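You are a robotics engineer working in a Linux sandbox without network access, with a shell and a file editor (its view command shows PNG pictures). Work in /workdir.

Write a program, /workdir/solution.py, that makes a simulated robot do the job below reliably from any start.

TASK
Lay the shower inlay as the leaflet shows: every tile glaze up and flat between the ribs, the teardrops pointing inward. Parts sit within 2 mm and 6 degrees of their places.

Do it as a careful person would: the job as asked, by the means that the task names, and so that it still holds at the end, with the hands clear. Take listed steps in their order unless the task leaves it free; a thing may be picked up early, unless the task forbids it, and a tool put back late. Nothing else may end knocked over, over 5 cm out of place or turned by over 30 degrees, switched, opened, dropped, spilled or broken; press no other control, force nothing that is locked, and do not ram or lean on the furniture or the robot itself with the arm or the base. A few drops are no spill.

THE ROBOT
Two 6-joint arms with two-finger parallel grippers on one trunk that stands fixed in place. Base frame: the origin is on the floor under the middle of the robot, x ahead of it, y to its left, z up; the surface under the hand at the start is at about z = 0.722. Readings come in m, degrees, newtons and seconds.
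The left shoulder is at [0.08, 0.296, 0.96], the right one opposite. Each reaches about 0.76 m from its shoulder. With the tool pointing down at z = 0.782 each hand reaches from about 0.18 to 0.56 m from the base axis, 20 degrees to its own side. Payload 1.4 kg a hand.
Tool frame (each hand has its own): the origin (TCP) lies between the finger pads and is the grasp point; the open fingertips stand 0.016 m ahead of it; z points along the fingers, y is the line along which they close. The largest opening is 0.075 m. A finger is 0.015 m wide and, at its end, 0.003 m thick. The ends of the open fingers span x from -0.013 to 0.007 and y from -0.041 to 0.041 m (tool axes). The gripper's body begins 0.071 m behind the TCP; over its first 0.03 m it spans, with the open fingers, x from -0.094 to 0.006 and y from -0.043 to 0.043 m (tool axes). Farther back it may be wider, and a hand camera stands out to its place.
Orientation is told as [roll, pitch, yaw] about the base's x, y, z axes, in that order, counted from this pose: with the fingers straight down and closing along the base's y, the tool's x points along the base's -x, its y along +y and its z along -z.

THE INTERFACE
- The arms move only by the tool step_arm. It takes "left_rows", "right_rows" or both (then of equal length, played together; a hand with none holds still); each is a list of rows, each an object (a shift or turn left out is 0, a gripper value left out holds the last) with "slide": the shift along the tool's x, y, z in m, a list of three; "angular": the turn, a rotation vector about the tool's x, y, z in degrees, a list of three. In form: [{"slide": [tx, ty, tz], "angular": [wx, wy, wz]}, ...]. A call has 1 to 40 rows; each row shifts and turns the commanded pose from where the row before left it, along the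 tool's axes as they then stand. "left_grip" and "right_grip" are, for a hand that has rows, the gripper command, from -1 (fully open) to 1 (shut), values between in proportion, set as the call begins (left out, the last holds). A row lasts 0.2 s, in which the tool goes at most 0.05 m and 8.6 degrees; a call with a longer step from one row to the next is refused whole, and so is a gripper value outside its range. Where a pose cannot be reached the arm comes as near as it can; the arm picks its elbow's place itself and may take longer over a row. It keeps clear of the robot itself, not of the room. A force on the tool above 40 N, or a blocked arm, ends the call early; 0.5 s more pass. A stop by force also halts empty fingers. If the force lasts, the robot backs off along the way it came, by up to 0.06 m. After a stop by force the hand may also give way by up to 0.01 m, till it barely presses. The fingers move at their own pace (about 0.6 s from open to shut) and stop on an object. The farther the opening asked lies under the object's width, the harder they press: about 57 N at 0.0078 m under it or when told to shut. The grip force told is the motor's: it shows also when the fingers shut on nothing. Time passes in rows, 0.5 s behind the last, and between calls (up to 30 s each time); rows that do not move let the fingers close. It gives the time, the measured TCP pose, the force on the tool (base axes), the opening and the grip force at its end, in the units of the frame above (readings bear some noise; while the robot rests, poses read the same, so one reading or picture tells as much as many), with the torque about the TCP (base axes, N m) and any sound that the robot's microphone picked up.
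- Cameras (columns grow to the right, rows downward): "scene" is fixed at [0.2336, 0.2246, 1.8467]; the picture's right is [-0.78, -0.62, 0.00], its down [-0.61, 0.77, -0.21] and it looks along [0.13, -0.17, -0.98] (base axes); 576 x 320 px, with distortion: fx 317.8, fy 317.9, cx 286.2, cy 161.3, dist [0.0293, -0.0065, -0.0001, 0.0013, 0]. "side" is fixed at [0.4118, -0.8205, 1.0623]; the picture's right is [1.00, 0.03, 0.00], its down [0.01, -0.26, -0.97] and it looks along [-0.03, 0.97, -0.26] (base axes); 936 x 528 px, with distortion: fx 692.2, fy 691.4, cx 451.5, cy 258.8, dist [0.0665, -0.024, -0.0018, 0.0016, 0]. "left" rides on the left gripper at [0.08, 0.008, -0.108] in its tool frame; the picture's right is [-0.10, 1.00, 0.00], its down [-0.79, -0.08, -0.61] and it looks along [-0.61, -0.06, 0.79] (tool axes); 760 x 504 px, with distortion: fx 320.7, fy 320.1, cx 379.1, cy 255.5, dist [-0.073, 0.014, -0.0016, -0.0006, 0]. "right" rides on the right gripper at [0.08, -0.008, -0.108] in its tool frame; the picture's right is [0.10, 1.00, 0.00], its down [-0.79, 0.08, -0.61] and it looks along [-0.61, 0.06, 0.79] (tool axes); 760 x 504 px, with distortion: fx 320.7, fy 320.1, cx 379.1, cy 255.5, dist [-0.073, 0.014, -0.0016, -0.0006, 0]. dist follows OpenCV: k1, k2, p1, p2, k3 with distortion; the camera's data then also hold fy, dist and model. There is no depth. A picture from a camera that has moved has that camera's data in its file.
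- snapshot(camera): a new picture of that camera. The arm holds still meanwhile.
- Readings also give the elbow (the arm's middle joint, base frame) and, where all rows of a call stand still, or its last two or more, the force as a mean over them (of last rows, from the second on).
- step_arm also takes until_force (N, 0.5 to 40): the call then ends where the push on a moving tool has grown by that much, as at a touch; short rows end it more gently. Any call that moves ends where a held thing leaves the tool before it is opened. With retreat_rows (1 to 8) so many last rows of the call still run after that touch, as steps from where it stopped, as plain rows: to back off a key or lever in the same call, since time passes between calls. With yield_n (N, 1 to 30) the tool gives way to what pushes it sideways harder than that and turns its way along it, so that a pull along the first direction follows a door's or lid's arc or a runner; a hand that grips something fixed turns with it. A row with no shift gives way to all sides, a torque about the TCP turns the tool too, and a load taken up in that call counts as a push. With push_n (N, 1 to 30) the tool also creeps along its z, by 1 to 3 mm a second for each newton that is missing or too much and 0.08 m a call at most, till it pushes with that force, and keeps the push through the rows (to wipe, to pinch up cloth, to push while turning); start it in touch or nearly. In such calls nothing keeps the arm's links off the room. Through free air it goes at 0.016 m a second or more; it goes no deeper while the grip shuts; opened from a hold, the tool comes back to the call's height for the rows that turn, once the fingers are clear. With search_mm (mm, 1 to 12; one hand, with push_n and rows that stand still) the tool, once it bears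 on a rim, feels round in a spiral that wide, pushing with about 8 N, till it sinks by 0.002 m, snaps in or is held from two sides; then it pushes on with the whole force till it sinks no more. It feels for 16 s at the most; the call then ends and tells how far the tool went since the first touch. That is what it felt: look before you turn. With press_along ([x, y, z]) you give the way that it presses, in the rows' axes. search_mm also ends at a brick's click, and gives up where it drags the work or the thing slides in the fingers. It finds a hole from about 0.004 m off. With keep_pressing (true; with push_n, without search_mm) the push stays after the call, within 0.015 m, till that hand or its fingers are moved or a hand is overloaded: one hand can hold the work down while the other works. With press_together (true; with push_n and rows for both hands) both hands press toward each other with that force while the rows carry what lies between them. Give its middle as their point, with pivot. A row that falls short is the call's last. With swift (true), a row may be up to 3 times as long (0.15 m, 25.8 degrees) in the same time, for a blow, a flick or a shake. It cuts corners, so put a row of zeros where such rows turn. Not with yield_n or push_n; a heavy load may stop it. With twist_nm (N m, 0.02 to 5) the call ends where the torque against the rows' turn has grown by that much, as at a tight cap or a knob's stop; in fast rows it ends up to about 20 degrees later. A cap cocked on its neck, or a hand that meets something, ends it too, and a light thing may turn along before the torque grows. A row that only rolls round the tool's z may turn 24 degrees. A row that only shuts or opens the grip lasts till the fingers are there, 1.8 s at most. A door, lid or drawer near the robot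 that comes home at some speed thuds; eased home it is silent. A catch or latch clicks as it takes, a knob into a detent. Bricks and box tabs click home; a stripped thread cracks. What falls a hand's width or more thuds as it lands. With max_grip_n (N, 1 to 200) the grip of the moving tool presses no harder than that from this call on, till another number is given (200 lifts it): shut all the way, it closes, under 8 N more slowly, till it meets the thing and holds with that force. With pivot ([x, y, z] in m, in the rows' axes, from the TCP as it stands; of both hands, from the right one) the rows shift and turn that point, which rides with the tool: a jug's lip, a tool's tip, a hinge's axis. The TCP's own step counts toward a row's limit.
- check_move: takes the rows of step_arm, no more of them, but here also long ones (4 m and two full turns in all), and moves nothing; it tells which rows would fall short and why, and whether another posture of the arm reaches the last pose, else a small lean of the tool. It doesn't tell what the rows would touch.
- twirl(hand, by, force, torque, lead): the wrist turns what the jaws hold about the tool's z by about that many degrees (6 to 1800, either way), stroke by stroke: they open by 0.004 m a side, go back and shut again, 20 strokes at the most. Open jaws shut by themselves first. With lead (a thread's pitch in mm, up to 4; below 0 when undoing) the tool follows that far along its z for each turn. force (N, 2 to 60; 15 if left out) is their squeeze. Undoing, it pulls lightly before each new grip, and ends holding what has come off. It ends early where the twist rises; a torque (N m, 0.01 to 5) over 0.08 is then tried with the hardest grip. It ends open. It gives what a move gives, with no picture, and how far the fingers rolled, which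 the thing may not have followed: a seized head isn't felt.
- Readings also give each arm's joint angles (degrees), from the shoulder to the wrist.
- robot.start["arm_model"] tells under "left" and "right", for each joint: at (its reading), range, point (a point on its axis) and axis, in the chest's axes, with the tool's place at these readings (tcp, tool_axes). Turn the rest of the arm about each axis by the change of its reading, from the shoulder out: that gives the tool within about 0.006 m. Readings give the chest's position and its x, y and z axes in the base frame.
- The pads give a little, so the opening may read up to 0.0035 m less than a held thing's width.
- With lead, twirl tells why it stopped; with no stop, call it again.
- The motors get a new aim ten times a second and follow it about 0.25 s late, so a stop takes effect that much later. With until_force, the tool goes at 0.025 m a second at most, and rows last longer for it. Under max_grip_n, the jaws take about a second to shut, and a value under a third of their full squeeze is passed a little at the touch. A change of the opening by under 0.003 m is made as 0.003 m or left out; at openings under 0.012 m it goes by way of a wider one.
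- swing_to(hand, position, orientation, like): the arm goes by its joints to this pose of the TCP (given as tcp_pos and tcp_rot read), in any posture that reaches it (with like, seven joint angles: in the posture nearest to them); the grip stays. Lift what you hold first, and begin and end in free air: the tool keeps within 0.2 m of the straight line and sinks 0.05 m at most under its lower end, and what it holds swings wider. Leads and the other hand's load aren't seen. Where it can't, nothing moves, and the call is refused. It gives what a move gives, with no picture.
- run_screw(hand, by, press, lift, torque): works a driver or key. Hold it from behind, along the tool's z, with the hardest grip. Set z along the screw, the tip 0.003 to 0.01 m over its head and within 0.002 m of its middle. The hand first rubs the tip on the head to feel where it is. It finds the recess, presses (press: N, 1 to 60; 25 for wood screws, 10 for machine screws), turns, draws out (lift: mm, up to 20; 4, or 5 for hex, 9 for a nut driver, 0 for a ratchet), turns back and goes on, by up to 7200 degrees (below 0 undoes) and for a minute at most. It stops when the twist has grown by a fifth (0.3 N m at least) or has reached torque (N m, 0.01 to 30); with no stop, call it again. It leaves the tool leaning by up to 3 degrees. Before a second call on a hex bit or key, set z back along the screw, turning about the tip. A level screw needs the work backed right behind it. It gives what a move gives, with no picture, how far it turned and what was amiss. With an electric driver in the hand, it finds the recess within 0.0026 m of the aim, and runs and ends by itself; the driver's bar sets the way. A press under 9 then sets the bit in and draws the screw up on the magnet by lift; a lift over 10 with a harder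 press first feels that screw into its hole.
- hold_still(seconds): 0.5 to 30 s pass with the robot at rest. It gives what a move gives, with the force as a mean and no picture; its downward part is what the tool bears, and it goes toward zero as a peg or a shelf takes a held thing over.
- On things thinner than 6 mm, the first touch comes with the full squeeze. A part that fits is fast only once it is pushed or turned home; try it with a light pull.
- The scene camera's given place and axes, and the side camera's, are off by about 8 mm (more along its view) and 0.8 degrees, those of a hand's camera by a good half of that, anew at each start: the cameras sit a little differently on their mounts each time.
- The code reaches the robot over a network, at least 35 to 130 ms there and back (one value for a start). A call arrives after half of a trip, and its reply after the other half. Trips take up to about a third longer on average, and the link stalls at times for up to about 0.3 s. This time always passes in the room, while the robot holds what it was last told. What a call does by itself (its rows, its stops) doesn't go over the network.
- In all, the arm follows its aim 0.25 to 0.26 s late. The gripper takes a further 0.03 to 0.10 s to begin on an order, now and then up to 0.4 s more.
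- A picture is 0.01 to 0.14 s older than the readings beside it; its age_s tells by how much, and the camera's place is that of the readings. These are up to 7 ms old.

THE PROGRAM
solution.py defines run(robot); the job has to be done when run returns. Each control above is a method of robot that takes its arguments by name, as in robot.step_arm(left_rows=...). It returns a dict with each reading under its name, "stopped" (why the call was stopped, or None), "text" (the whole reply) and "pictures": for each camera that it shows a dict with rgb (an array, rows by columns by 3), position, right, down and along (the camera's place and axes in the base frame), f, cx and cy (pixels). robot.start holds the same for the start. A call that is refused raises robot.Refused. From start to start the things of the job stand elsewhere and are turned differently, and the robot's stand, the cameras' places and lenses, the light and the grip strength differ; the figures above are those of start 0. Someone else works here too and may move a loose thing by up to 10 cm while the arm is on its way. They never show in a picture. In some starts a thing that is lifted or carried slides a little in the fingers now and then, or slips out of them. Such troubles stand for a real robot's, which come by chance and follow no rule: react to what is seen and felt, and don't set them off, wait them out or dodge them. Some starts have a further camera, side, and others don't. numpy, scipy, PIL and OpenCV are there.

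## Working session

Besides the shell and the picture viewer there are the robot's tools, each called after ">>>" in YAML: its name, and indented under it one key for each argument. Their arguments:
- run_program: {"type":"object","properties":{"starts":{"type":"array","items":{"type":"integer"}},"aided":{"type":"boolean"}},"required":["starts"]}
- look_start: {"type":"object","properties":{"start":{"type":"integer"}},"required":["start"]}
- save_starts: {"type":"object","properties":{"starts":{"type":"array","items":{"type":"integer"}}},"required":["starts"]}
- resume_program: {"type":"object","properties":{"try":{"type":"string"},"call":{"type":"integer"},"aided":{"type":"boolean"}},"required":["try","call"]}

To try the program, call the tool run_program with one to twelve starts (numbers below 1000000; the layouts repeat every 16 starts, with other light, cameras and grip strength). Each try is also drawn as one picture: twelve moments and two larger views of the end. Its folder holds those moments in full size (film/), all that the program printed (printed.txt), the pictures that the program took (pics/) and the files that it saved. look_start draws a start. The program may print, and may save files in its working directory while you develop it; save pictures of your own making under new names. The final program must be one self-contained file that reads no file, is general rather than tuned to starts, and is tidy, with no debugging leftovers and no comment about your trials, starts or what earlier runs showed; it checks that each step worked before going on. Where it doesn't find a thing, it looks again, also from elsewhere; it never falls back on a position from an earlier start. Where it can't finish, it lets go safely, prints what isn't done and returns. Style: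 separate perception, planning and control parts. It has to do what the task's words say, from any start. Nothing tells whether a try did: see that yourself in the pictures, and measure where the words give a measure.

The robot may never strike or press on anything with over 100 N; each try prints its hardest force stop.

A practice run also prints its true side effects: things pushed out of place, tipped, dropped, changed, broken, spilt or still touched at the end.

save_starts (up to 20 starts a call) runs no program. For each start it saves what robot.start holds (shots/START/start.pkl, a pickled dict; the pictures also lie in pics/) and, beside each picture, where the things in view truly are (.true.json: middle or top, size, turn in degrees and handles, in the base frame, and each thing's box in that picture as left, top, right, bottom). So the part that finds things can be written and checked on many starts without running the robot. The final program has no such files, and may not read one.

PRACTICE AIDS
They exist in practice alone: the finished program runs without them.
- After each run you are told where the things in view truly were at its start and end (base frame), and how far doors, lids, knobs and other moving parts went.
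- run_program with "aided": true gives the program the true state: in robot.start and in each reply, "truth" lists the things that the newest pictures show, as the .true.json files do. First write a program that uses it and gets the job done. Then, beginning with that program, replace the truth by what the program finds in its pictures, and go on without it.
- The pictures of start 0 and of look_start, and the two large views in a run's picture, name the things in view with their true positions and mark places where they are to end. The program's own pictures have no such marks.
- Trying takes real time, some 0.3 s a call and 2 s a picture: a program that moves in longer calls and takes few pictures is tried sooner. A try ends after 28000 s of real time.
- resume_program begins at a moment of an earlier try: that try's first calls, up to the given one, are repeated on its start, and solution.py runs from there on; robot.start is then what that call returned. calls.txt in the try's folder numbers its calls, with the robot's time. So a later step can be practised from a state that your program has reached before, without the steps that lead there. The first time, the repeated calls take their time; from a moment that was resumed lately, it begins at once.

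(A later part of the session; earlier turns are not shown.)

```bash
cd /workdir && cat src/50_kinematics.py src/60_paths.py src/70_hand.py
```

```text
# ======================================================================================
# Planning: the arm's kinematics and its errors
# ======================================================================================

HAND_IN_TOOL = pose(np.diag([-1.0, 1, -1]), (5 * MM, 0, 15.9 * MM))


class Arm:
    """Closed-form kinematics of one arm, for the hand's poses as the robot reads them."""

    LOW = np.array([-140, -80, 12, -86, -80, -116]) * DEG
    HIGH = np.array([140, 112, 157, 86, 80, 116]) * DEG
    BEND = 13.76 * DEG

    def __init__(self, start, side):
        model = start["arm_model"][side]
        points, axes = np.array(model["point"]), np.array(model["tool_axes"])
        self.base = points[0] * [1, 1, 0] + start["chest position"]
        self.offset = norm((points[1] - points[0])[:2])
        wrist = points[6] + axes[2] * ((points[5] - points[6]) @ axes[2])
        self.links = norm(np.diff([points[1], points[3], points[4], wrist], axis=0))
        self.wrist = apply(invert(HAND_IN_TOOL), axes @ (wrist - model["tcp"]))

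    def _plane(self, hands):
        """The arm's heading, and in its plane the hand's turn, its pitch and the forearm's end."""
        turn, last = hands[..., :3, :3], self.links[2]
        wrist = hands[..., :3, 3] + turn @ self.wrist - self.base
        heading = np.arctan2(wrist[..., 1], wrist[..., 0])
        turn = attitude(-heading) @ turn
        pitch = np.arctan2(-turn[..., 0, 2], -turn[..., 2, 2]) % (2 * np.pi)
        out = norm(wrist[..., :2]) - self.offset - last * np.sin(pitch)
        return heading, turn, pitch, out, wrist[..., 2] - last * np.cos(pitch)

    def stretch(self, hands):
        """By how far a pose lies beyond the straight arm."""
        return np.hypot(*self._plane(hands)[3:]) - self.links[:2].sum()

    def joints(self, hands):
        """Heading, shoulder, elbow, and the wrist's pitch, sway and roll."""
        upper, fore, _ = self.links
        heading, turn, pitch, out, up = self._plane(hands)
        cosine = (out ** 2 + up ** 2 - upper ** 2 - fore ** 2) / (2 * upper * fore)
        elbow = np.arccos(np.clip(cosine, -1, 1))
        shoulder = np.arctan2(out, up) - np.arctan2(fore * np.sin(elbow), upper + fore * np.cos(elbow))
        level = np.cos(pitch)[..., None] * turn[..., 0, :] - np.sin(pitch)[..., None] * turn[..., 2, :]
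        return np.stack([heading, shoulder, elbow, pitch - shoulder - elbow - self.BEND,
                         np.arcsin(np.clip(-turn[..., 1, 2], -1, 1)),
                         np.arctan2(level[..., 1], -level[..., 0])], -1)

    def hands(self, joints):
        heading, shoulder, elbow, pitch, sway, roll = np.moveaxis(joints, -1, 0)
        angles = np.stack([shoulder, shoulder + elbow, shoulder + elbow + pitch + self.BEND], -1)
        out, up = self.offset + np.sin(angles) @ self.links, np.cos(angles) @ self.links
        wrist = self.base + np.stack([out * np.cos(heading), out * np.sin(heading), up], -1)
        turn = attitude(heading, np.pi - angles[..., 2]) @ attitude(0.0, 0.0, sway) @ attitude(roll)
        return pose(turn, wrist - turn @ self.wrist)

    def nearest(self, hands, margin=0.0, bend=0.0):
        """The poses that come of keeping every joint this far from its limits, and the elbow bent."""
        joints = self.joints(hands)
        low, high = self.LOW + margin, self.HIGH - margin
        low = np.where(np.arange(6) == 2, np.maximum(low, bend), low)
        joints += (np.clip(joints, low, high) - joints)[..., 2:3] * [0, -0.5, 1, -0.5, 0, 0]
        return self.hands(np.clip(joints, low, high))

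    def margin(self, hands):
        """How far the tightest joint is from its limit; below zero the pose is out of reach."""
        joints = self.joints(hands)
        return np.minimum(joints - self.LOW, self.HIGH - joints).min(-1)

    def error_basis(self, hands):
        """How each error of the arm twists the hand, and each error's usual size.

        The errors are the base's and the hand's misplacement and, for each joint, an offset,
        a sag under gravity, a wave over its turn and its play. The last twelve are short-lived.
        """
        joints = self.joints(hands)
        heading, shoulder, elbow, pitch = np.moveaxis(joints[..., :4], -1, 0)
        tip, turn = hands[..., :3, 3], hands[..., :3, :3]
        facing = attitude(heading)
        out, side, up = np.moveaxis(facing, -1, 0)

        def along(angle):
            return out * np.sin(angle)[..., None] + up * np.cos(angle)[..., None]

        def hinge(axis, point):
            return np.concatenate([axis, np.cross(axis, tip - point)], -1)

        def slide(axis):
            return np.concatenate([0 * axis, axis], -1)

        last = shoulder + elbow + pitch + self.BEND
        points = [self.base + 0 * tip, self.base + self.offset * out]
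        for length, angle in zip(self.links, (shoulder, shoulder + elbow, last)):
            points.append(points[-1] + length * along(angle))
        points.append(points[-1])
        axes = [up, side, side, side, along(last + np.pi / 2), turn[..., 2]]
        hinges = [hinge(axis, point) for axis, point in zip(axes, points)]
        masses = [(1.3, (points[1] + points[2]) / 2), (1.0, (points[2] + points[3]) / 2),
                  (0.85, (points[3] + points[4]) / 2), (0.7, tip + turn @ [0.035, 0, 0.105])]
        world = [axis + 0 * tip for axis in np.eye(3)]
        columns = [(hinge(axis, self.base), size) for axis, size in zip(world, (0.008, 0.008, 0.03))]
        columns += [(slide(axis), size) for axis, size in zip(world, (0.02, 0.02, 0.004))]
        for axis in np.moveaxis(turn, -1, 0):
            columns += [(hinge(axis, tip), 0.006), (slide(axis), 0.0015)]
        for k, (twist, size) in enumerate(zip(hinges, (0.02, 0.02, 0.02, 0.045, 0.035, 0.035))):
            columns += [(twist, size)] + [(twist * wave(joints[..., k, None]), 0.008)
                                          for wave in (np.sin, np.cos)]
            if 0 < k < 5:
                load = sum(9.8 * mass * np.cross(centre - points[k], axes[k])[..., 2]
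                           for mass, centre in masses[k - 1:])
                columns.append((twist * load[..., None], 0.003 if k < 3 else 0.01))
        columns += zip(hinges, np.array([0.1, 0.04, 0.05, 0.08, 0.08, 0.12]) * DEG)
        columns += [(hinge(axis, tip), 0.1 * DEG) for axis in world]
        columns += [(slide(axis), 0.45 * MM) for axis in world]
        return np.stack([twist for twist, _ in columns], -1), np.array([size for _, size in columns])


class Calibration:
    """A Kalman filter that learns where the hand truly is for a pose that the robot reads."""

    def __init__(self, arm, reading):
        self.arm, self.reading = arm, reading
        self.sizes = arm.error_basis(reading)[1]
        self.errors = np.zeros(len(self.sizes))
        self.covariance = np.diag(self.sizes ** 2)

    def moved(self, reading):
        travel = np.abs(self.arm.joints(reading) - self.arm.joints(self.reading))
        distance = norm(twist_between(self.reading, reading) * [0.15, 0.15, 0.15, 1, 1, 1])
        kept = np.ones(len(self.errors))
        kept[-12:-6] = np.exp(-travel / (0.6 * DEG) - distance / 0.05)
        kept[-6:] = 0.97 * np.exp(-distance / 0.08)
        self.errors *= kept
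        self.covariance = self.covariance * np.outer(kept, kept) + np.diag((1 - kept ** 2) * self.sizes ** 2)
        self.reading = reading

    def _twists(self, readings):
        return self.arm.error_basis(readings)[0] @ self.errors

    def true(self, reading):
        return displace(reading, self._twists(reading))

    def uncertainty(self):
        basis = self.arm.error_basis(self.reading)[0]
        return basis @ self.covariance @ basis.T

    def to_read(self, hands):
        """The poses to ask for so that the hand truly comes to these."""
        readings = hands
        for _ in range(2):
            twists = self._twists(readings)
            back = Rotation.from_rotvec(-twists[..., :3].reshape(-1, 3)).as_matrix()
            readings = pose(back.reshape(hands.shape[:-2] + (3, 3)) @ hands[..., :3, :3],
                            hands[..., :3, 3] - twists[..., 3:])
        return readings

    def learn(self, view):
        """Take in a view's fitted pose, whose fit began from this filter's forecast."""
        basis = self.arm.error_basis(self.reading)[0]
        forecast = basis @ self.covariance @ basis.T
        gain = self.covariance @ basis.T @ np.linalg.inv(forecast)
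        self.errors += gain @ (twist_between(self.reading, view.hand) - basis @ self.errors)
        self.covariance -= gain @ (forecast - view.covariance) @ gain.T
        self.covariance = (self.covariance + self.covariance.T) / 2


# ======================================================================================
# Planning: ways and viewpoints
# ======================================================================================

def polar(hand, where):
    """A pose as heading, distance and height of the fingertips, and yaw, lean and roll."""
    out = where[:2, 3] - hand.arm.base[:2]
    heading = np.arctan2(out[1], out[0])
    yaw, lean, roll = angles_of(where)
    return np.array([heading, norm(out), where[2, 3], wrap(yaw - heading), lean, roll])


def from_polar(hand, values):
    heading, distance, height, yaw, lean, roll = np.moveaxis(np.asarray(values), -1, 0)
    x, y = hand.arm.base[:2]
    position = np.stack([x + distance * np.cos(heading), y + distance * np.sin(heading), height], -1)
    return pose(attitude(heading + yaw, lean, roll), position)


def route(hand, start, end, pace):
    """Poses to ask for on a way round the shoulder, drawn in where the arm would not reach."""
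    first, last = polar(hand, start), polar(hand, end)
    part = np.linspace(0, 1, 41)[:, None]
    path = from_polar(hand, first + part * (last - first))
    room = trunk_clearance(path)
    path[:, 0, 3] += np.maximum(np.minimum(np.interp(part[:, 0], (0, 1), room[[0, -1]]), 0.02) - room, 0)
    margins = np.clip(hand.margin(path[[0, -1]]), 0, 6 * DEG)
    path = hand.calibration.to_read(path)
    bulge = 25 * DEG * np.sin(np.pi * part) * min(norm((end - start)[:2, 3]) / 0.2, 1)
    bend = np.minimum(np.interp(part, (0, 1), hand.arm.joints(path[[0, -1]])[:, 2]) + bulge, 45 * DEG)
    path = hand.arm.nearest(path, np.interp(part, (0, 1), margins), bend)
    steps = np.array([twist_between(*pair) for pair in zip(path, path[1:])])
    swing = np.abs(np.diff(hand.arm.joints(path)[:, :4], axis=0)).max(1)
    rows = np.max([norm(steps[:, 3:]) / pace, norm(steps[:, :3]) / (7.5 * DEG), swing / (5 * DEG)], axis=0)
    length = np.r_[0, np.cumsum(rows)]
    count = int(1.5 * length[-1]) + 2
    time = np.arange(1, count + 1) / count
    index = np.interp(time * time * (3 - 2 * time) * length[-1], length, np.arange(41))
    whole = np.minimum(index.astype(int), 39)
    return [displace(path[k], steps[k] * (i - k)) for i, k in zip(index, whole)]


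def viewpoint(hand, point, distance, yaw, lean=0.0):
    """A pose within reach, near this yaw and lean, that shows the point clear of the fingers."""
    options = np.array(list(itertools.product(
        np.arange(-180, 180, 15), np.arange(-20, 41, 10), np.arange(-30, 31, 10)))) * DEG
    turns = attitude(yaw + options[:, 0], *options[:, 1:].T)
    gaze = np.array([np.sin(15 * DEG), 0, -np.cos(15 * DEG)])
    hands = pose(turns, point - turns @ (hand.mount[:3, 3] + distance * gaze))
    slant = np.arccos(-(turns @ gaze)[:, 2])
    cost = slant + 0.25 * np.abs(options[:, 0]) + 0.8 * np.abs(options[:, 1] - lean)
    cost += 30 * np.maximum(8 * DEG - hand.margin(hands), 0)
    cost += 100 * np.maximum(TABLE + 0.05 - hands[:, 2, 3], 0)
    cost += 100 * np.maximum(0.01 - trunk_clearance(hands), 0)
    return hands[cost.argmin()]


def trunk_clearance(hands):
    """How far the camera and the gripper's body stay in front of the robot's trunk."""
    parts = np.array([[-0.075, 0, 0.125], [0, 0.025, 0.1], [0, -0.025, 0.1], [0.08, 0, 0.1]])
    return hands[..., 0, 3] + (hands[..., 0, :3] @ parts.T).min(-1) - 0.182


def hand_points(opening):
    """Points on the outside of the fingers, and on the lower corners of the body and camera."""
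    finger = np.array([[-1.3, 2.7, 0], [0, 0, 0], [6.5, 3, 2.5], [13, 0, 5], [13, 3.5, 5],
                       [-1.3, 4.4, 10], [8, 4.4, 10], [17.5, 4.4, 10], [17.5, 0, 10],
                       [-1.3, 6, 20], [12, 6, 20], [26.5, 6, 20], [-1.3, 7.6, 29],
                       [34.5, 7.6, 29], [49.5, 14, 46], [-1.5, 23, 66]]) * MM + [0, opening / 2, 0]
    body = np.array([[-1, 43, 85], [50, 43, 85], [99, 43, 85], [99, 0, 85],
                     [-92, 25, 108], [-92, 0, 108]]) * MM
    half = np.r_[finger, body]
    return np.r_[half, half * [1, -1, 1]]


def clearance(hands, points, obstacles):
    """The least distance, roughly, from these points of each hand to the table or an obstacle."""
    points = points @ hands[..., :3, :3].swapaxes(-1, -2) + hands[..., None, :3, 3]
    least = points[..., 2] - TABLE + MM
    low = least < 0.06
    near, gaps = points[low], least[low]
    first, last = near[:, :2].min(0, initial=9) - 0.01, near[:, :2].max(0, initial=-9) + 0.01
    for outline, top in obstacles:
        if (outline.max(0) > first).all() and (outline.min(0) < last).all():
            normals = outward_normals(outline)
            beside = (near[:, :2] @ normals.T - (outline * normals).sum(1)).max(1)
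            gaps = np.minimum(gaps, np.maximum(beside, near[:, 2] - top))
    least[low] = gaps
    return least.min(-1)


def overhang(hands, free_till):
    """How far the gripper would jut over the leaflet, which leans back behind the tiles."""
    parts = np.array([[0.099, 0.043, 0.085], [0.099, -0.043, 0.085], [0, 0.043, 0.085],
                      [0, -0.043, 0.085], [-0.092, 0, 0.108]])
    ahead = (hands[..., 0, :3] - 0.55 * hands[..., 2, :3]) @ parts.T
    return ahead.max(-1) - np.maximum(free_till - hands[..., 0, 3], 0.03)


# ======================================================================================
# Control: one hand
# ======================================================================================

class Hand:
    """Moves a hand to true poses, works its fingers and takes its pictures."""

    SHORT = ("out of reach", "would meet")

    def __init__(self, robot, side):
        self.robot, self.side = robot, side
        self.sign = 1 if side == "left" else -1
        self.arm = Arm(robot.start, side)
        self.reply = robot.start
        self.aim = self.reading()
        self.calibration = Calibration(self.arm, self.aim)
        self.nominal_mount = invert(self.aim) @ camera_pose(robot.start["pictures"][side])
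        self.mount = self.nominal_mount
        self.load = self.grip = None
        self.parked = self.grip_seen = False
        self.free_lag = 0.0

    def _read(self, name):
        return self.reply[f"{self.side}_{name}"]

    def reading(self):
        turn = Rotation.from_euler("xyz", self._read("tcp_rot"), degrees=True).as_matrix()
        return pose(turn @ HAND_IN_TOOL[:3, :3], self._read("tcp_pos")) @ HAND_IN_TOOL

    def opening(self):
        return self._read("gripper_width")

    def holds(self, tile):
        return abs(self.opening() - tile.width + MM) < 3.8 * MM

    def where(self):
        return self.calibration.true(self.calibration.reading)

    def lag(self):
        """How far the hand stays above its commanded pose."""
        return self.calibration.reading[2, 3] - self.aim[2, 3]

    def blocked(self):
        return bool(self.reply.get("stopped")) or self.lag() > self.free_lag + 6 * MM

    def margin(self, hands):
        return self.arm.margin(self.calibration.to_read(hands))

    def _play(self, aims, **options):
        """Run the commanded pose through these poses; False if the call ended early."""
        for first in range(0, len(aims), 40):
            chain = np.array([self.aim, *aims[first:first + 40]]) @ invert(HAND_IN_TOOL)
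            rows = [{"slide": step[:3, 3].tolist(),
                     "angular": Rotation.from_matrix(step[:3, :3]).as_rotvec(degrees=True).tolist()}
                    for step in invert(chain[:-1]) @ chain[1:]]
            try:
                self.reply = self.robot.step_arm(**{self.side + "_rows": rows}, **options)
            except self.robot.Refused as refusal:
                raise Trouble(f"a move was refused: {refusal}") from refusal
            self.calibration.moved(self.reading())
            if self.reply["stopped"] or any(words in self.reply["text"] for words in self.SHORT):
                self.aim = self.reading()
                return False
            self.aim = chain[-1] @ HAND_IN_TOOL
        return True

    def move(self, *waypoints, pace=0.035, **options):
        """Go through true poses, at most pace metres a row."""
        legs = zip((self.where(), *waypoints), waypoints)
        path = [aim for leg in legs for aim in route(self, *leg, pace)]
        lag = twist_between(self.calibration.reading, self.aim)
        fade = np.minimum(np.arange(1, len(path) + 1) / 2, 1)
        aims = [displace(aim, lag * (1 - part)) for aim, part in zip(path, fade)]
        stretched = self.arm.joints(aims[-1])[2] < 30 * DEG
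        arrived = self._play(aims + aims[-1:] * (6 if stretched else 1), **options)
        self.parked, self.free_lag = False, self.lag()
        return arrived

    def adjust(self, twist, rest=0, **options):
        """Add a small twist to the commanded pose, which keeps what the joints lag behind it."""
        rows = int(max(norm(twist[3:]) / (4 * MM), norm(twist[:3]) / (2 * DEG))) + 1
        aims = [self.arm.nearest(displace(self.aim, twist * (k + 1) / rows)) for k in range(rows)]
        return self._play(aims + aims[-1:] * rest, **options)

    def glide(self, way):
        """Shift the hand slowly, keeping whatever it presses with."""
        start, end = self.calibration.to_read(np.array([self.where(), shift(*way) @ self.where()]))
        return self.adjust(twist_between(start, end), rest=2)

    def set_opening(self, opening, **options):
        grip = float(np.clip(1 - 2 * opening / WIDEST, -1, 1))
        return self._play([self.aim], **{self.side + "_grip": grip}, **options)

    def wait(self):
        self.reply = self.robot.hold_still(seconds=1.5)

    def view(self):
        picture = self.robot.snapshot(camera=self.side)["pictures"][self.side]
        self.calibration.moved(camera_pose(picture) @ invert(self.nominal_mount))
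        return View(picture, self.where(), self.calibration.uncertainty(), self.mount, self.opening())
```

```bash
cd /workdir && cat src/65_plans.py
```

```text
# ======================================================================================
# Planning: grasps, transfers and drags
# ======================================================================================

DEPTHS = {"octagon": 5 * MM, "dot": 5 * MM, "strip": 6.5 * MM}
RELEASE = 5 * MM
LOWEST = 6 * MM
STRIP_ROLLS = np.array([0, 4, -4, 8, -8, 12, -12, 16, -16]) * DEG
# A fallen strip is let go tilted past its balance; this is its pose then, from the upright one.
RIGHTING = (shift(0, SIZES["strip"][1] / 2, MM) @ pose(attitude(0.0, 0.0, 57 * DEG))
            @ shift(0, SIZES["strip"][2] / 2))


def grasp_pose(shape, face, lean, offset, roll, opening, depth):
    """The hand in the tile's frame, with the part of the pads that touches centred on it."""
    _, width, height = SIZES[shape]
    bearing = depth * (1 / np.tan(max(21 * DEG + lean, 21 * DEG)) - np.tan(lean)) / 3
    bearing += 2 * MM * max(-lean / (21 * DEG), 0)
    sine, cosine = abs(np.sin(roll)), np.cos(roll)
    wanted = depth * (1 - cosine) + width / 2 * sine
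    possible = (height - depth - (opening / 2 + 3 * MM) * sine - 1.2 * MM) / cosine
    middle = flat(0, 0, 0, face * 2 * np.pi / SYMMETRY[shape]) @ shift(-offset - bearing, 0, height - depth)
    return middle @ pose(attitude(0.0, 0.0, roll)) @ pose(attitude(0.0, lean), (0, 0, -min(wanted, possible)))


class Grasps:
    """The ways to take a tile of one shape, by style, face and hold.

    The hold (lean and offset) lasts till the tile is set down. The style (roll, opening and
    depth) matters only for taking it, as the tile turns flush with the pads.
    """

    def __init__(self, shape):
        width, depth = SIZES[shape][1], DEPTHS[shape]
        if shape == "strip":
            offsets = np.array([45, 60, 75, 90]) * MM
            styles = [(roll * DEG, width + play * MM, depth, (roll / 14) ** 2 + (13 - play) / 10)
                      for roll in (0, 8, -8, 15, -15, 21, -21, 26, -26) for play in (13, 9)]
        else:
            offsets = [0.0]
            styles = [(0.0, width + play * MM, part * depth, (13 - play) / 12 + 5 * (1 - part))
                      for play in (13, 7) for part in (1, 0.65)]
        holds = list(itertools.product(np.arange(-15, 41, 5) * DEG, offsets))
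        self.poses = np.array([[[grasp_pose(shape, face, *hold, *style[:3]) for hold in holds]
                                for face in range(SYMMETRY[shape])] for style in styles])
        self.openings, self.style_costs = np.array(styles).T[[1, 3]]
        best, breadth = np.array((-5, 16) if shape == "strip" else (-12, 35)) * DEG
        self.hold_costs = np.array([((lean - best) / breadth) ** 2 + (offset / 0.08) ** 4
                                    for lean, offset in holds])


GRASPS = {shape: Grasps(shape) for shape in SIZES}


def settled_grip(hand_pose, tile, grasp):
    """The tile's pose in the hand once the pads have centred it and turned it flush."""
    face = attitude(angles_of(grasp)[0])[:, 1]
    grip = invert(hand_pose) @ tile.pose
    normal = grip[:3, :3] @ face
    spot = grasp[:3, 3] - face * (grasp[:3, 3] @ face)
    edges = apply(grip, [[*(spot + side * face * tile.width / 2)[:2], tile.height] for side in (-1, 1)])
    turn = Rotation.from_rotvec(np.cross(normal, (0, 1, 0)) / np.sqrt(normal[1])).as_matrix()
    grip = about(edges[edges[:, 2].argmin()], pose(turn)) @ grip
    grip[1, 3] = 0
    return grip


class Stage:
    """A pose on a tile's way down, and how near a point of the tile has to come to its place.

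    The limits are in millimetres along, across, below and above, and in degrees of tilt and yaw.
    """

    def __init__(self, where, limits, point=(0, 0, 0)):
        self.pose, self.point = where, shift(*point)
        self.limits = np.array(limits) * [MM, MM, MM, MM, DEG, DEG]

    def correction(self, where, slack):
        """The change of pose that brings a tile nearer, or None if it is near enough."""
        here, limits = where @ self.point, self.limits * slack
        error = twist_between(here, self.pose @ self.point)
        miss = error[3:] @ attitude(angles_of(self.pose)[0])
        tilt, level = norm(error[:2]), -limits[3] < miss[2] < limits[2]
        if level and norm(miss[:2] / limits[:2]) < 1 and tilt < limits[4] and abs(error[2]) < limits[5]:
            return None
        error[:2] *= tilt > 0.55 * self.limits[4]
        error[5] *= not level
        error *= np.where(np.abs(error) > np.repeat((DEG, 2 * MM), 3), 0.95, 0.7)
        return displace(here, error) @ invert(here)


def strip_stages(hand, goal, tray):
    """A strip's near end dips into the channel and slides home; then the strip comes level."""
    end = np.sign(invert(hand.grip)[0, 3])
    inward = np.sign((invert(goal) @ tray.pose)[1, 3])
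    rolled = goal @ pose(attitude(0.0, 0.0, STRIP_ROLLS))
    margins = hand.margin(raised(rolled, 0.02) @ invert(hand.grip))
    roll = STRIP_ROLLS[np.argmax(np.minimum(margins, 7 * DEG))]
    tip = (end * hand.load.length / 2, 0, 0)

    def stage(height, back, aside, pitch, limits):
        turn = about(tip, pose(attitude(0.0, -end * pitch * DEG) @ attitude(0.0, 0.0, roll)))
        lift = height * MM + hand.load.width / 2 * abs(np.sin(roll))
        return Stage(goal @ shift(-end * back * MM, inward * aside * MM, lift) @ turn, limits, tip)

    return [stage(13, 2.5, 0.7, 3, (1.6, 1.0, 1.5, 3, 1.4, 0.4)),
            stage(6, 2.5, 0.5, 3, (2.2, 1.3, 2, 1.5, 1.4, 0.4)),
            stage(5.5, -0.9, 0, 2.7, (0.8, 0.8, 2, 2, 1.4, 0.35)),
            stage(1.5, -0.7, 0, 0, (1.2, 1.3, 1.5, 1.4, 1.2, 0.5))]


def descent(hand, plan, world):
    """The stages by which the tile in a hand comes down to where it is let go."""
    tile, goal = hand.load, plan.goal
    if plan.slot is None:
        return [Stage(raised(goal, 1.5 * MM), (4, 4, 1.5, 1.5, 2.5, 4))]
    if tile.shape == "strip":
        return strip_stages(hand, goal, world.tray)
    heights = np.arange(LOWEST, 13 * MM, 0.25 * MM)
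    hands = np.array([raised(goal, height) for height in heights]) @ invert(hand.grip)
    gaps = clearance(hands, hand_points(tile.width + RELEASE), world.obstacles())
    height = heights[np.argmax(np.minimum(gaps, 1.5 * MM))]
    return [Stage(raised(goal, 14 * MM), (1.5, 1.5, 2.5, 4, 1.8, 2)),
            Stage(raised(goal, height), (0.55, 0.55, 1.2, 2, 1.8, 1.2))]


def drag_spot(tile, along, direction):
    """Where to press on a tile. A strip that is drawn sideways tips unless its back edge is hooked."""
    heading = direction @ tile.pose[:2, :2]
    if tile.shape != "strip":
        return np.r_[heading * tile.width / 4, tile.height]
    hooked = abs(heading[1]) > 0.3
    return np.array([along, -np.sign(heading[1]) * hooked * (tile.width / 2 + 3 * MM), tile.height])


def dragged(tile, spot, step):
    """Where a tile comes when a fingertip that rests at a spot on it takes a small step."""
    arm = tile.pose[:2, :2] @ spot[:2]
    turn = (arm[0] * step[1] - arm[1] * step[0]) / ((tile.length / 3.7) ** 2 + arm @ arm)
    return tile.twin(shift(*step) @ about(apply(tile.pose, spot), flat(0, 0, 0, turn)) @ tile.pose)


class Transfer:
    """A hand takes a tile by a grasp and sets it down at a goal, in a slot or on the table."""

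    def __init__(self, cost=np.inf, hand=None, tile=None, grasp=None, opening=None, goal=None):
        self.cost, self.hand, self.tile = cost, hand, tile
        self.grasp, self.opening, self.goal = grasp, opening, goal
        self.slot = self.end = None


class Drag:
    """A hand presses its shut fingertips on a tile and draws it along a way."""

    def __init__(self, cost=np.inf, hand=None, tile=None, contact=None, way=None):
        self.cost, self.hand, self.tile = cost, hand, tile
        self.contact, self.way, self.press = contact, way, 4 * MM
        self.slot, self.end = None, tile


def cheapest(plans):
    return min(plans, key=lambda plan: plan.cost, default=Transfer())


class Planner:
    """Chooses the next tile, the hand and the way, for the world as it is now."""

    EASY = 4.0
    DETOUR = 1.5

    def __init__(self, world, hands):
        self.world, self.hands = world, hands
        self.random = np.random.default_rng(0)
        self.whim = 0.0

    def choose(self, slots):
        """The next thing to do toward filling these slots; its cost is infinite if there is none."""
        stray = self.world.stray()
        below = stray and self.world.slot_under(stray)
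        if below and stray.shape != "strip" and below.nudges < 3:
            return self.nudge(stray, below)
        kinds = [slot.kind for slot in slots]
        tiles = [stray] if stray else [tile for tile in self.world.loose if tile.kind in kinds]
        slots = [slot for slot in self.world.empty() if slot.kind in [tile.kind for tile in tiles]]
        if not slots:
            return Transfer()
        places = [self.places(slot.kind, self.world.place_of(slot), stray) for slot in slots]
        table = [[self.transfer(tile, picks, *place) if tile.kind == slot.kind and not tile.fallen
                  else Transfer() for slot, place in zip(slots, places)]
                 for tile, picks in zip(tiles, map(self.picks, tiles))]
        costs = np.array([[min(plan.cost, 50 + 50 * (tile.kind != slot.kind))
                           + 0.3 * norm(tile.middle() - self.world.place_of(slot)[:3, 3])
                           for slot, plan in zip(slots, row)] for tile, row in zip(tiles, table)])
        pairs = sorted(zip(*linear_sum_assignment(costs)), key=lambda pair: costs[pair])
        for i, j in pairs:
            plan = table[i][j]
            plan.slot = slots[j]
            if plan.cost > self.EASY and tiles[i].kind == slots[j].kind:
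                plan = cheapest([plan, self.drag(tiles[i], places[j]), self.restage(tiles[i], places[j])])
            if np.isfinite(plan.cost):
                return plan
        return self.shove(stray) if stray else self.make_room(tiles[pairs[0][0]])

    def pose_costs(self, hand, hands, opening, obstacles, room):
        """What it costs to work at each pose: infinite out of reach or too near an obstacle."""
        costs = np.full(hands.shape[:-2], np.inf)
        chance = hand.arm.stretch(hands) < 0.03
        hands = hands[chance]
        if len(hands):
            margin = np.minimum(hand.margin(hands), hand.margin(raised(hands, 0.04)) + 3 * DEG)
            gap, trunk = clearance(hands, hand_points(opening), obstacles), trunk_clearance(hands)
            cost = (np.maximum(1 - margin / (20 * DEG), 0) ** 2 * 1.5 + np.maximum(0.01 - trunk, 0) * 100
                    + np.maximum(room + 2 * MM - gap, 0) / (4 * MM)
                    + self.whim * self.random.random(len(hands)))
            fits = (margin > 3 * DEG) & (gap > room) & (trunk > -0.03)
            fits &= overhang(hands, self.world.tray.pose[0, 3] + 0.22) < 0
            costs[chance] = np.where(fits, cost, np.inf)
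        return costs

    def picks(self, tile, but=None):
        """For each hand, by face and hold: the cost and the style of the best way to take a tile."""
        grasps, obstacles = GRASPS[tile.shape], self.world.obstacles(but or tile)
        results = []
        for hand in self.hands:
            costs = np.empty(grasps.poses.shape[:3])
            for opening in set(grasps.openings):
                styles = grasps.openings == opening
                hands = tile.pose @ grasps.poses[styles]
                costs[styles] = self.pose_costs(hand, hands, opening, obstacles, 1.8 * MM)
            costs += grasps.style_costs[:, None, None] + norm(tile.pose[:2, 3] - hand.arm.base[:2])
            results.append((costs.min(0), costs.argmin(0)))
        return results

    def places(self, kind, goal, but=None):
        """The goal and, for each hand, by face and hold: the cost of setting a tile down there."""
        shape, in_tray = SHAPES[kind], goal[2, 3] > FLOOR - MM
        rolls = STRIP_ROLLS if shape == "strip" and in_tray else np.zeros(1)
        above = raised(goal, (LOWEST + 2 * MM) * in_tray) @ pose(attitude(0.0, 0.0, rolls))
        hands, obstacles = above[:, None, None] @ GRASPS[shape].poses[0], self.world.obstacles(but)
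        extra = (rolls[:, None, None] / (8 * DEG)) ** 2 + GRASPS[shape].hold_costs * (1 if in_tray else 0.1)
        return goal, [(self.pose_costs(hand, hands, SIZES[shape][1] + RELEASE, obstacles, MM) + extra).min(0)
                      for hand in self.hands]

    def transfer(self, tile, picks, goal, places):
        """The best way, over both hands and the turns at which the tile looks the same."""
        grasps, count, plans = GRASPS[tile.shape], SYMMETRY[tile.shape], []
        for turn in range(1 if tile.kind == "blue" or tile.fallen else count):
            turned = goal @ flat(0, 0, 0, turn * 2 * np.pi / count)
            swing = abs(angles_of(invert(tile.pose) @ turned)[0])
            for hand, (taking, styles), setting in zip(self.hands, picks, places):
                total = taking + np.roll(setting, -turn, axis=0) + 0.2 * swing
                index = np.unravel_index(total.argmin(), total.shape)
                style = styles[index]
                plans.append(Transfer(total[index], hand, tile, grasps.poses[style][index],
                                      grasps.openings[style], turned))
        return cheapest(plans)

    def free_places(self, tile):
        """Poses on the table beside the tray where the tile would have room, the nearest first."""
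        centre, others = self.world.tray.pose[:2, 3], self.world.obstacles(tile)
        offsets = itertools.product(np.arange(-0.08, 0.17, 0.03), np.arange(-0.54, 0.55, 0.03))
        for point in centre + sorted(offsets, key=lambda offset: norm(np.array(offset))):
            for yaw in np.arange(8 if tile.shape == "strip" or tile.kind == "blue" else 1) * 45 * DEG:
                there = Tile(tile.kind, flat(*point, TABLE, yaw))
                outline = there.footprint()
                if (outline[:, 0].min() > centre[0] - 0.12 and np.abs(outline[:, 1]).max() < 0.56
                        and all(gap_between(outline, other) > 0.02 for other, _ in others)):
                    yield there

    def restage(self, tile, place, away_from=None):
        """Carry a tile to a free place from which it is easier to lay."""
        picks, plans = self.picks(tile), []
        if min(costs.min() for costs, _ in picks) == np.inf:
            return Transfer()
        spots = (there for there in self.free_places(tile)
                 if away_from is None or gap_between(there.footprint(), away_from.footprint()) > 0.08)
        for there in itertools.islice(spots, 240):
            goal = there.pose @ RIGHTING if tile.fallen else there.pose
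            plan = self.transfer(tile, picks, *self.places(tile.kind, goal, tile))
            if np.isfinite(plan.cost):
                then = self.transfer(there, self.picks(there, tile), *place).cost
                plan.cost += self.DETOUR + (then if tile.on_table() and not tile.fallen else min(then, 20))
                plan.end = there
                plans.append(plan)
            if len(plans) == 40:
                break
        return cheapest(plans)

    def aside(self, hand):
        """Set the tile in a hand down on the nearest free place that the hand reaches well."""
        tile, obstacles, plans = hand.load, self.world.obstacles(), []
        turns = pose(attitude(np.arange(8 if tile.shape != "strip" else 1) * 45 * DEG))
        for there in itertools.islice(self.free_places(tile), 400):
            goals = there.pose @ turns
            hands = raised(goals, MM) @ invert(hand.grip)
            costs = self.pose_costs(hand, hands, tile.width + RELEASE, obstacles, MM)
            goal = goals[costs.argmin()]
            plans.append(Transfer(costs.min() + 3 * norm((goal - tile.pose)[:2, 3]), hand, tile, goal=goal))
            plans[-1].end = tile.twin(goal)
        return cheapest(plans)

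    def make_room(self, stuck):
        """Carry off the nearest neighbour of a tile that can be neither taken nor dragged."""
        others = [tile for tile in self.world.loose if tile is not stuck]
        for tile in sorted(others, key=lambda tile: gap_between(tile.footprint(), stuck.footprint()))[:4]:
            slots = [slot for slot in self.world.empty() if slot.kind == tile.kind] or self.world.slots[-1:]
            plan = self.restage(tile, self.places(tile.kind, self.world.place_of(slots[0])), stuck)
            if np.isfinite(plan.cost):
                return plan
        return Transfer()

    def contact(self, tile, spot, way):
        """The best drag with the fingertips at this spot of a tile, by the hand's poses alone."""
        yaws, leans, rolls = np.array(list(itertools.product(
            range(-105, 106, 15), range(-10, 31, 10), (0, 15, -15, 30, -30, 40, -40, 48, -48, 55, -55)))).T * DEG
        point, obstacles, plans = apply(tile.pose, spot), self.world.obstacles(tile), []
        for hand in self.hands:
            out = point[:2] - hand.arm.base[:2]
            turns = attitude(np.arctan2(out[1], out[0]) + yaws, leans, rolls)
            lowest = np.outer(-np.sign(rolls), [0, 2.7 * MM, 0])
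            hands = pose(turns, point - np.einsum("nij,nj->ni", turns, lowest))
            costs = (leans ** 2 + rolls ** 2) * 1.5 + 0.1 * np.abs(yaws) + norm(out)
            for there in (hands, shift(*way) @ hands):
                costs += self.pose_costs(hand, raised(there, 4 * MM), 0, obstacles, 2 * MM) / 2
            plans.append(Drag(costs.min(), hand, tile, hands[costs.argmin()], way))
        return cheapest(plans)

    def nudge(self, tile, slot):
        """Draw a tile that has come to rest on a rib into its pocket."""
        toward = unit((self.world.place_of(slot) - tile.pose)[:2, 3])
        spot = np.r_[-4 * MM * toward @ tile.pose[:2, :2], tile.height]
        gap = norm((self.world.place_of(slot) - tile.pose)[:2, 3])
        plan = self.contact(tile, spot, toward * (gap + 2 * MM))
        plan.slot, plan.press = slot, (2.5 + slot.nudges) * MM
        return plan

    def shove(self, tile):
        """Draw a tile that cannot be taken where it lies onto what it leans on."""
        plans = []
        for direction in circle(1, 12):
            spot = np.r_[-0.15 * tile.width * direction @ tile.pose[:2, :2], tile.height]
            plan = self.contact(tile, spot, 0.02 * direction)
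            plan.cost += 8 * direction @ tile.pose[:2, 2] + self.random.random()
            plans.append(plan)
        return cheapest(plans)

    def shortfall(self, tile):
        """By about how far a tile lies beyond an easy grasp."""
        spots = apply(tile.pose, np.outer(np.linspace(-1, 1, 5) * (tile.length - tile.width) / 3, (1, 0, 0)))
        outs = np.array([spots[:, :2] - hand.arm.base[:2] for hand in self.hands])
        return (norm(outs) - 0.56 - 0.04 * np.abs(unit(outs) @ tile.pose[:2, 0])).min()

    def slides(self, tile, spot, direction):
        """The ways that a tile can be dragged in this direction, each with where it ends."""
        centre = self.world.tray.pose[0, 3]
        others = [(other, min(gap_between(tile.footprint(), other), 6 * MM))
                  for other, _ in self.world.obstacles(tile)]
        start, ends = tile.footprint(), []
        for count in range(1, 10):
            tile = dragged(tile, spot, 0.01 * direction)
            outline = tile.footprint()
            if (outline[:, 0].min() < min(start[:, 0].min(), centre - 0.12)
                    or outline[:, 0].max() > max(start[:, 0].max() + 0.012, centre + 0.22)
                    or np.abs(outline[:, 1]).max() > max(np.abs(start[:, 1]).max(), 0.47)
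                    or any(gap_between(outline, other) < least for other, least in others)):
                break
            ends.append((0.01 * count * direction, tile))
        return ends[::-2]

    def drag(self, tile, place):
        """Drag a tile to where it is easier to take, or at least nearer."""
        options, now = [], self.shortfall(tile)
        alongs = np.array([-100, -55, 0, 55, 100]) * MM if tile.shape == "strip" else [0]
        for along, direction in itertools.product(alongs if tile.on_table() else [], circle(1, 12)):
            spot = drag_spot(tile, along, direction)
            for way, there in self.slides(tile, spot, direction):
                if self.shortfall(there) < max(now - 8 * MM, 0):
                    options.append((self.shortfall(there), spot, way, there))
        plans = []
        for short, spot, way, there in sorted(options, key=lambda option: option[0])[:80]:
            plan = self.contact(tile, spot, way)
            if np.isfinite(plan.cost):
                plan.end, then = there, self.transfer(there, self.picks(there, tile), *place).cost
                plan.cost = (2 * self.DETOUR + 0.3 * plan.cost + 5 * norm(way)
                             + min(then, 20 + 100 * max(short, 0)))
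                plan.press += 3 * MM * (abs(spot[1]) > tile.width / 2)
                plans.append(plan)
        return cheapest(plans)

    def lookout(self):
        """A hand and a pose that show the part of the table that is known least."""
        point = self.world.least_known()
        hand = min(self.hands, key=lambda hand: norm(point[:2] - hand.arm.base[:2]) + 0.08 * hand.parked)
        out = point[:2] - hand.arm.base[:2]
        yaw = np.arctan2(out[1], out[0]) + self.random.uniform(-70, 70) * DEG
        return hand, viewpoint(hand, point, 0.29, yaw, -5 * DEG)
```

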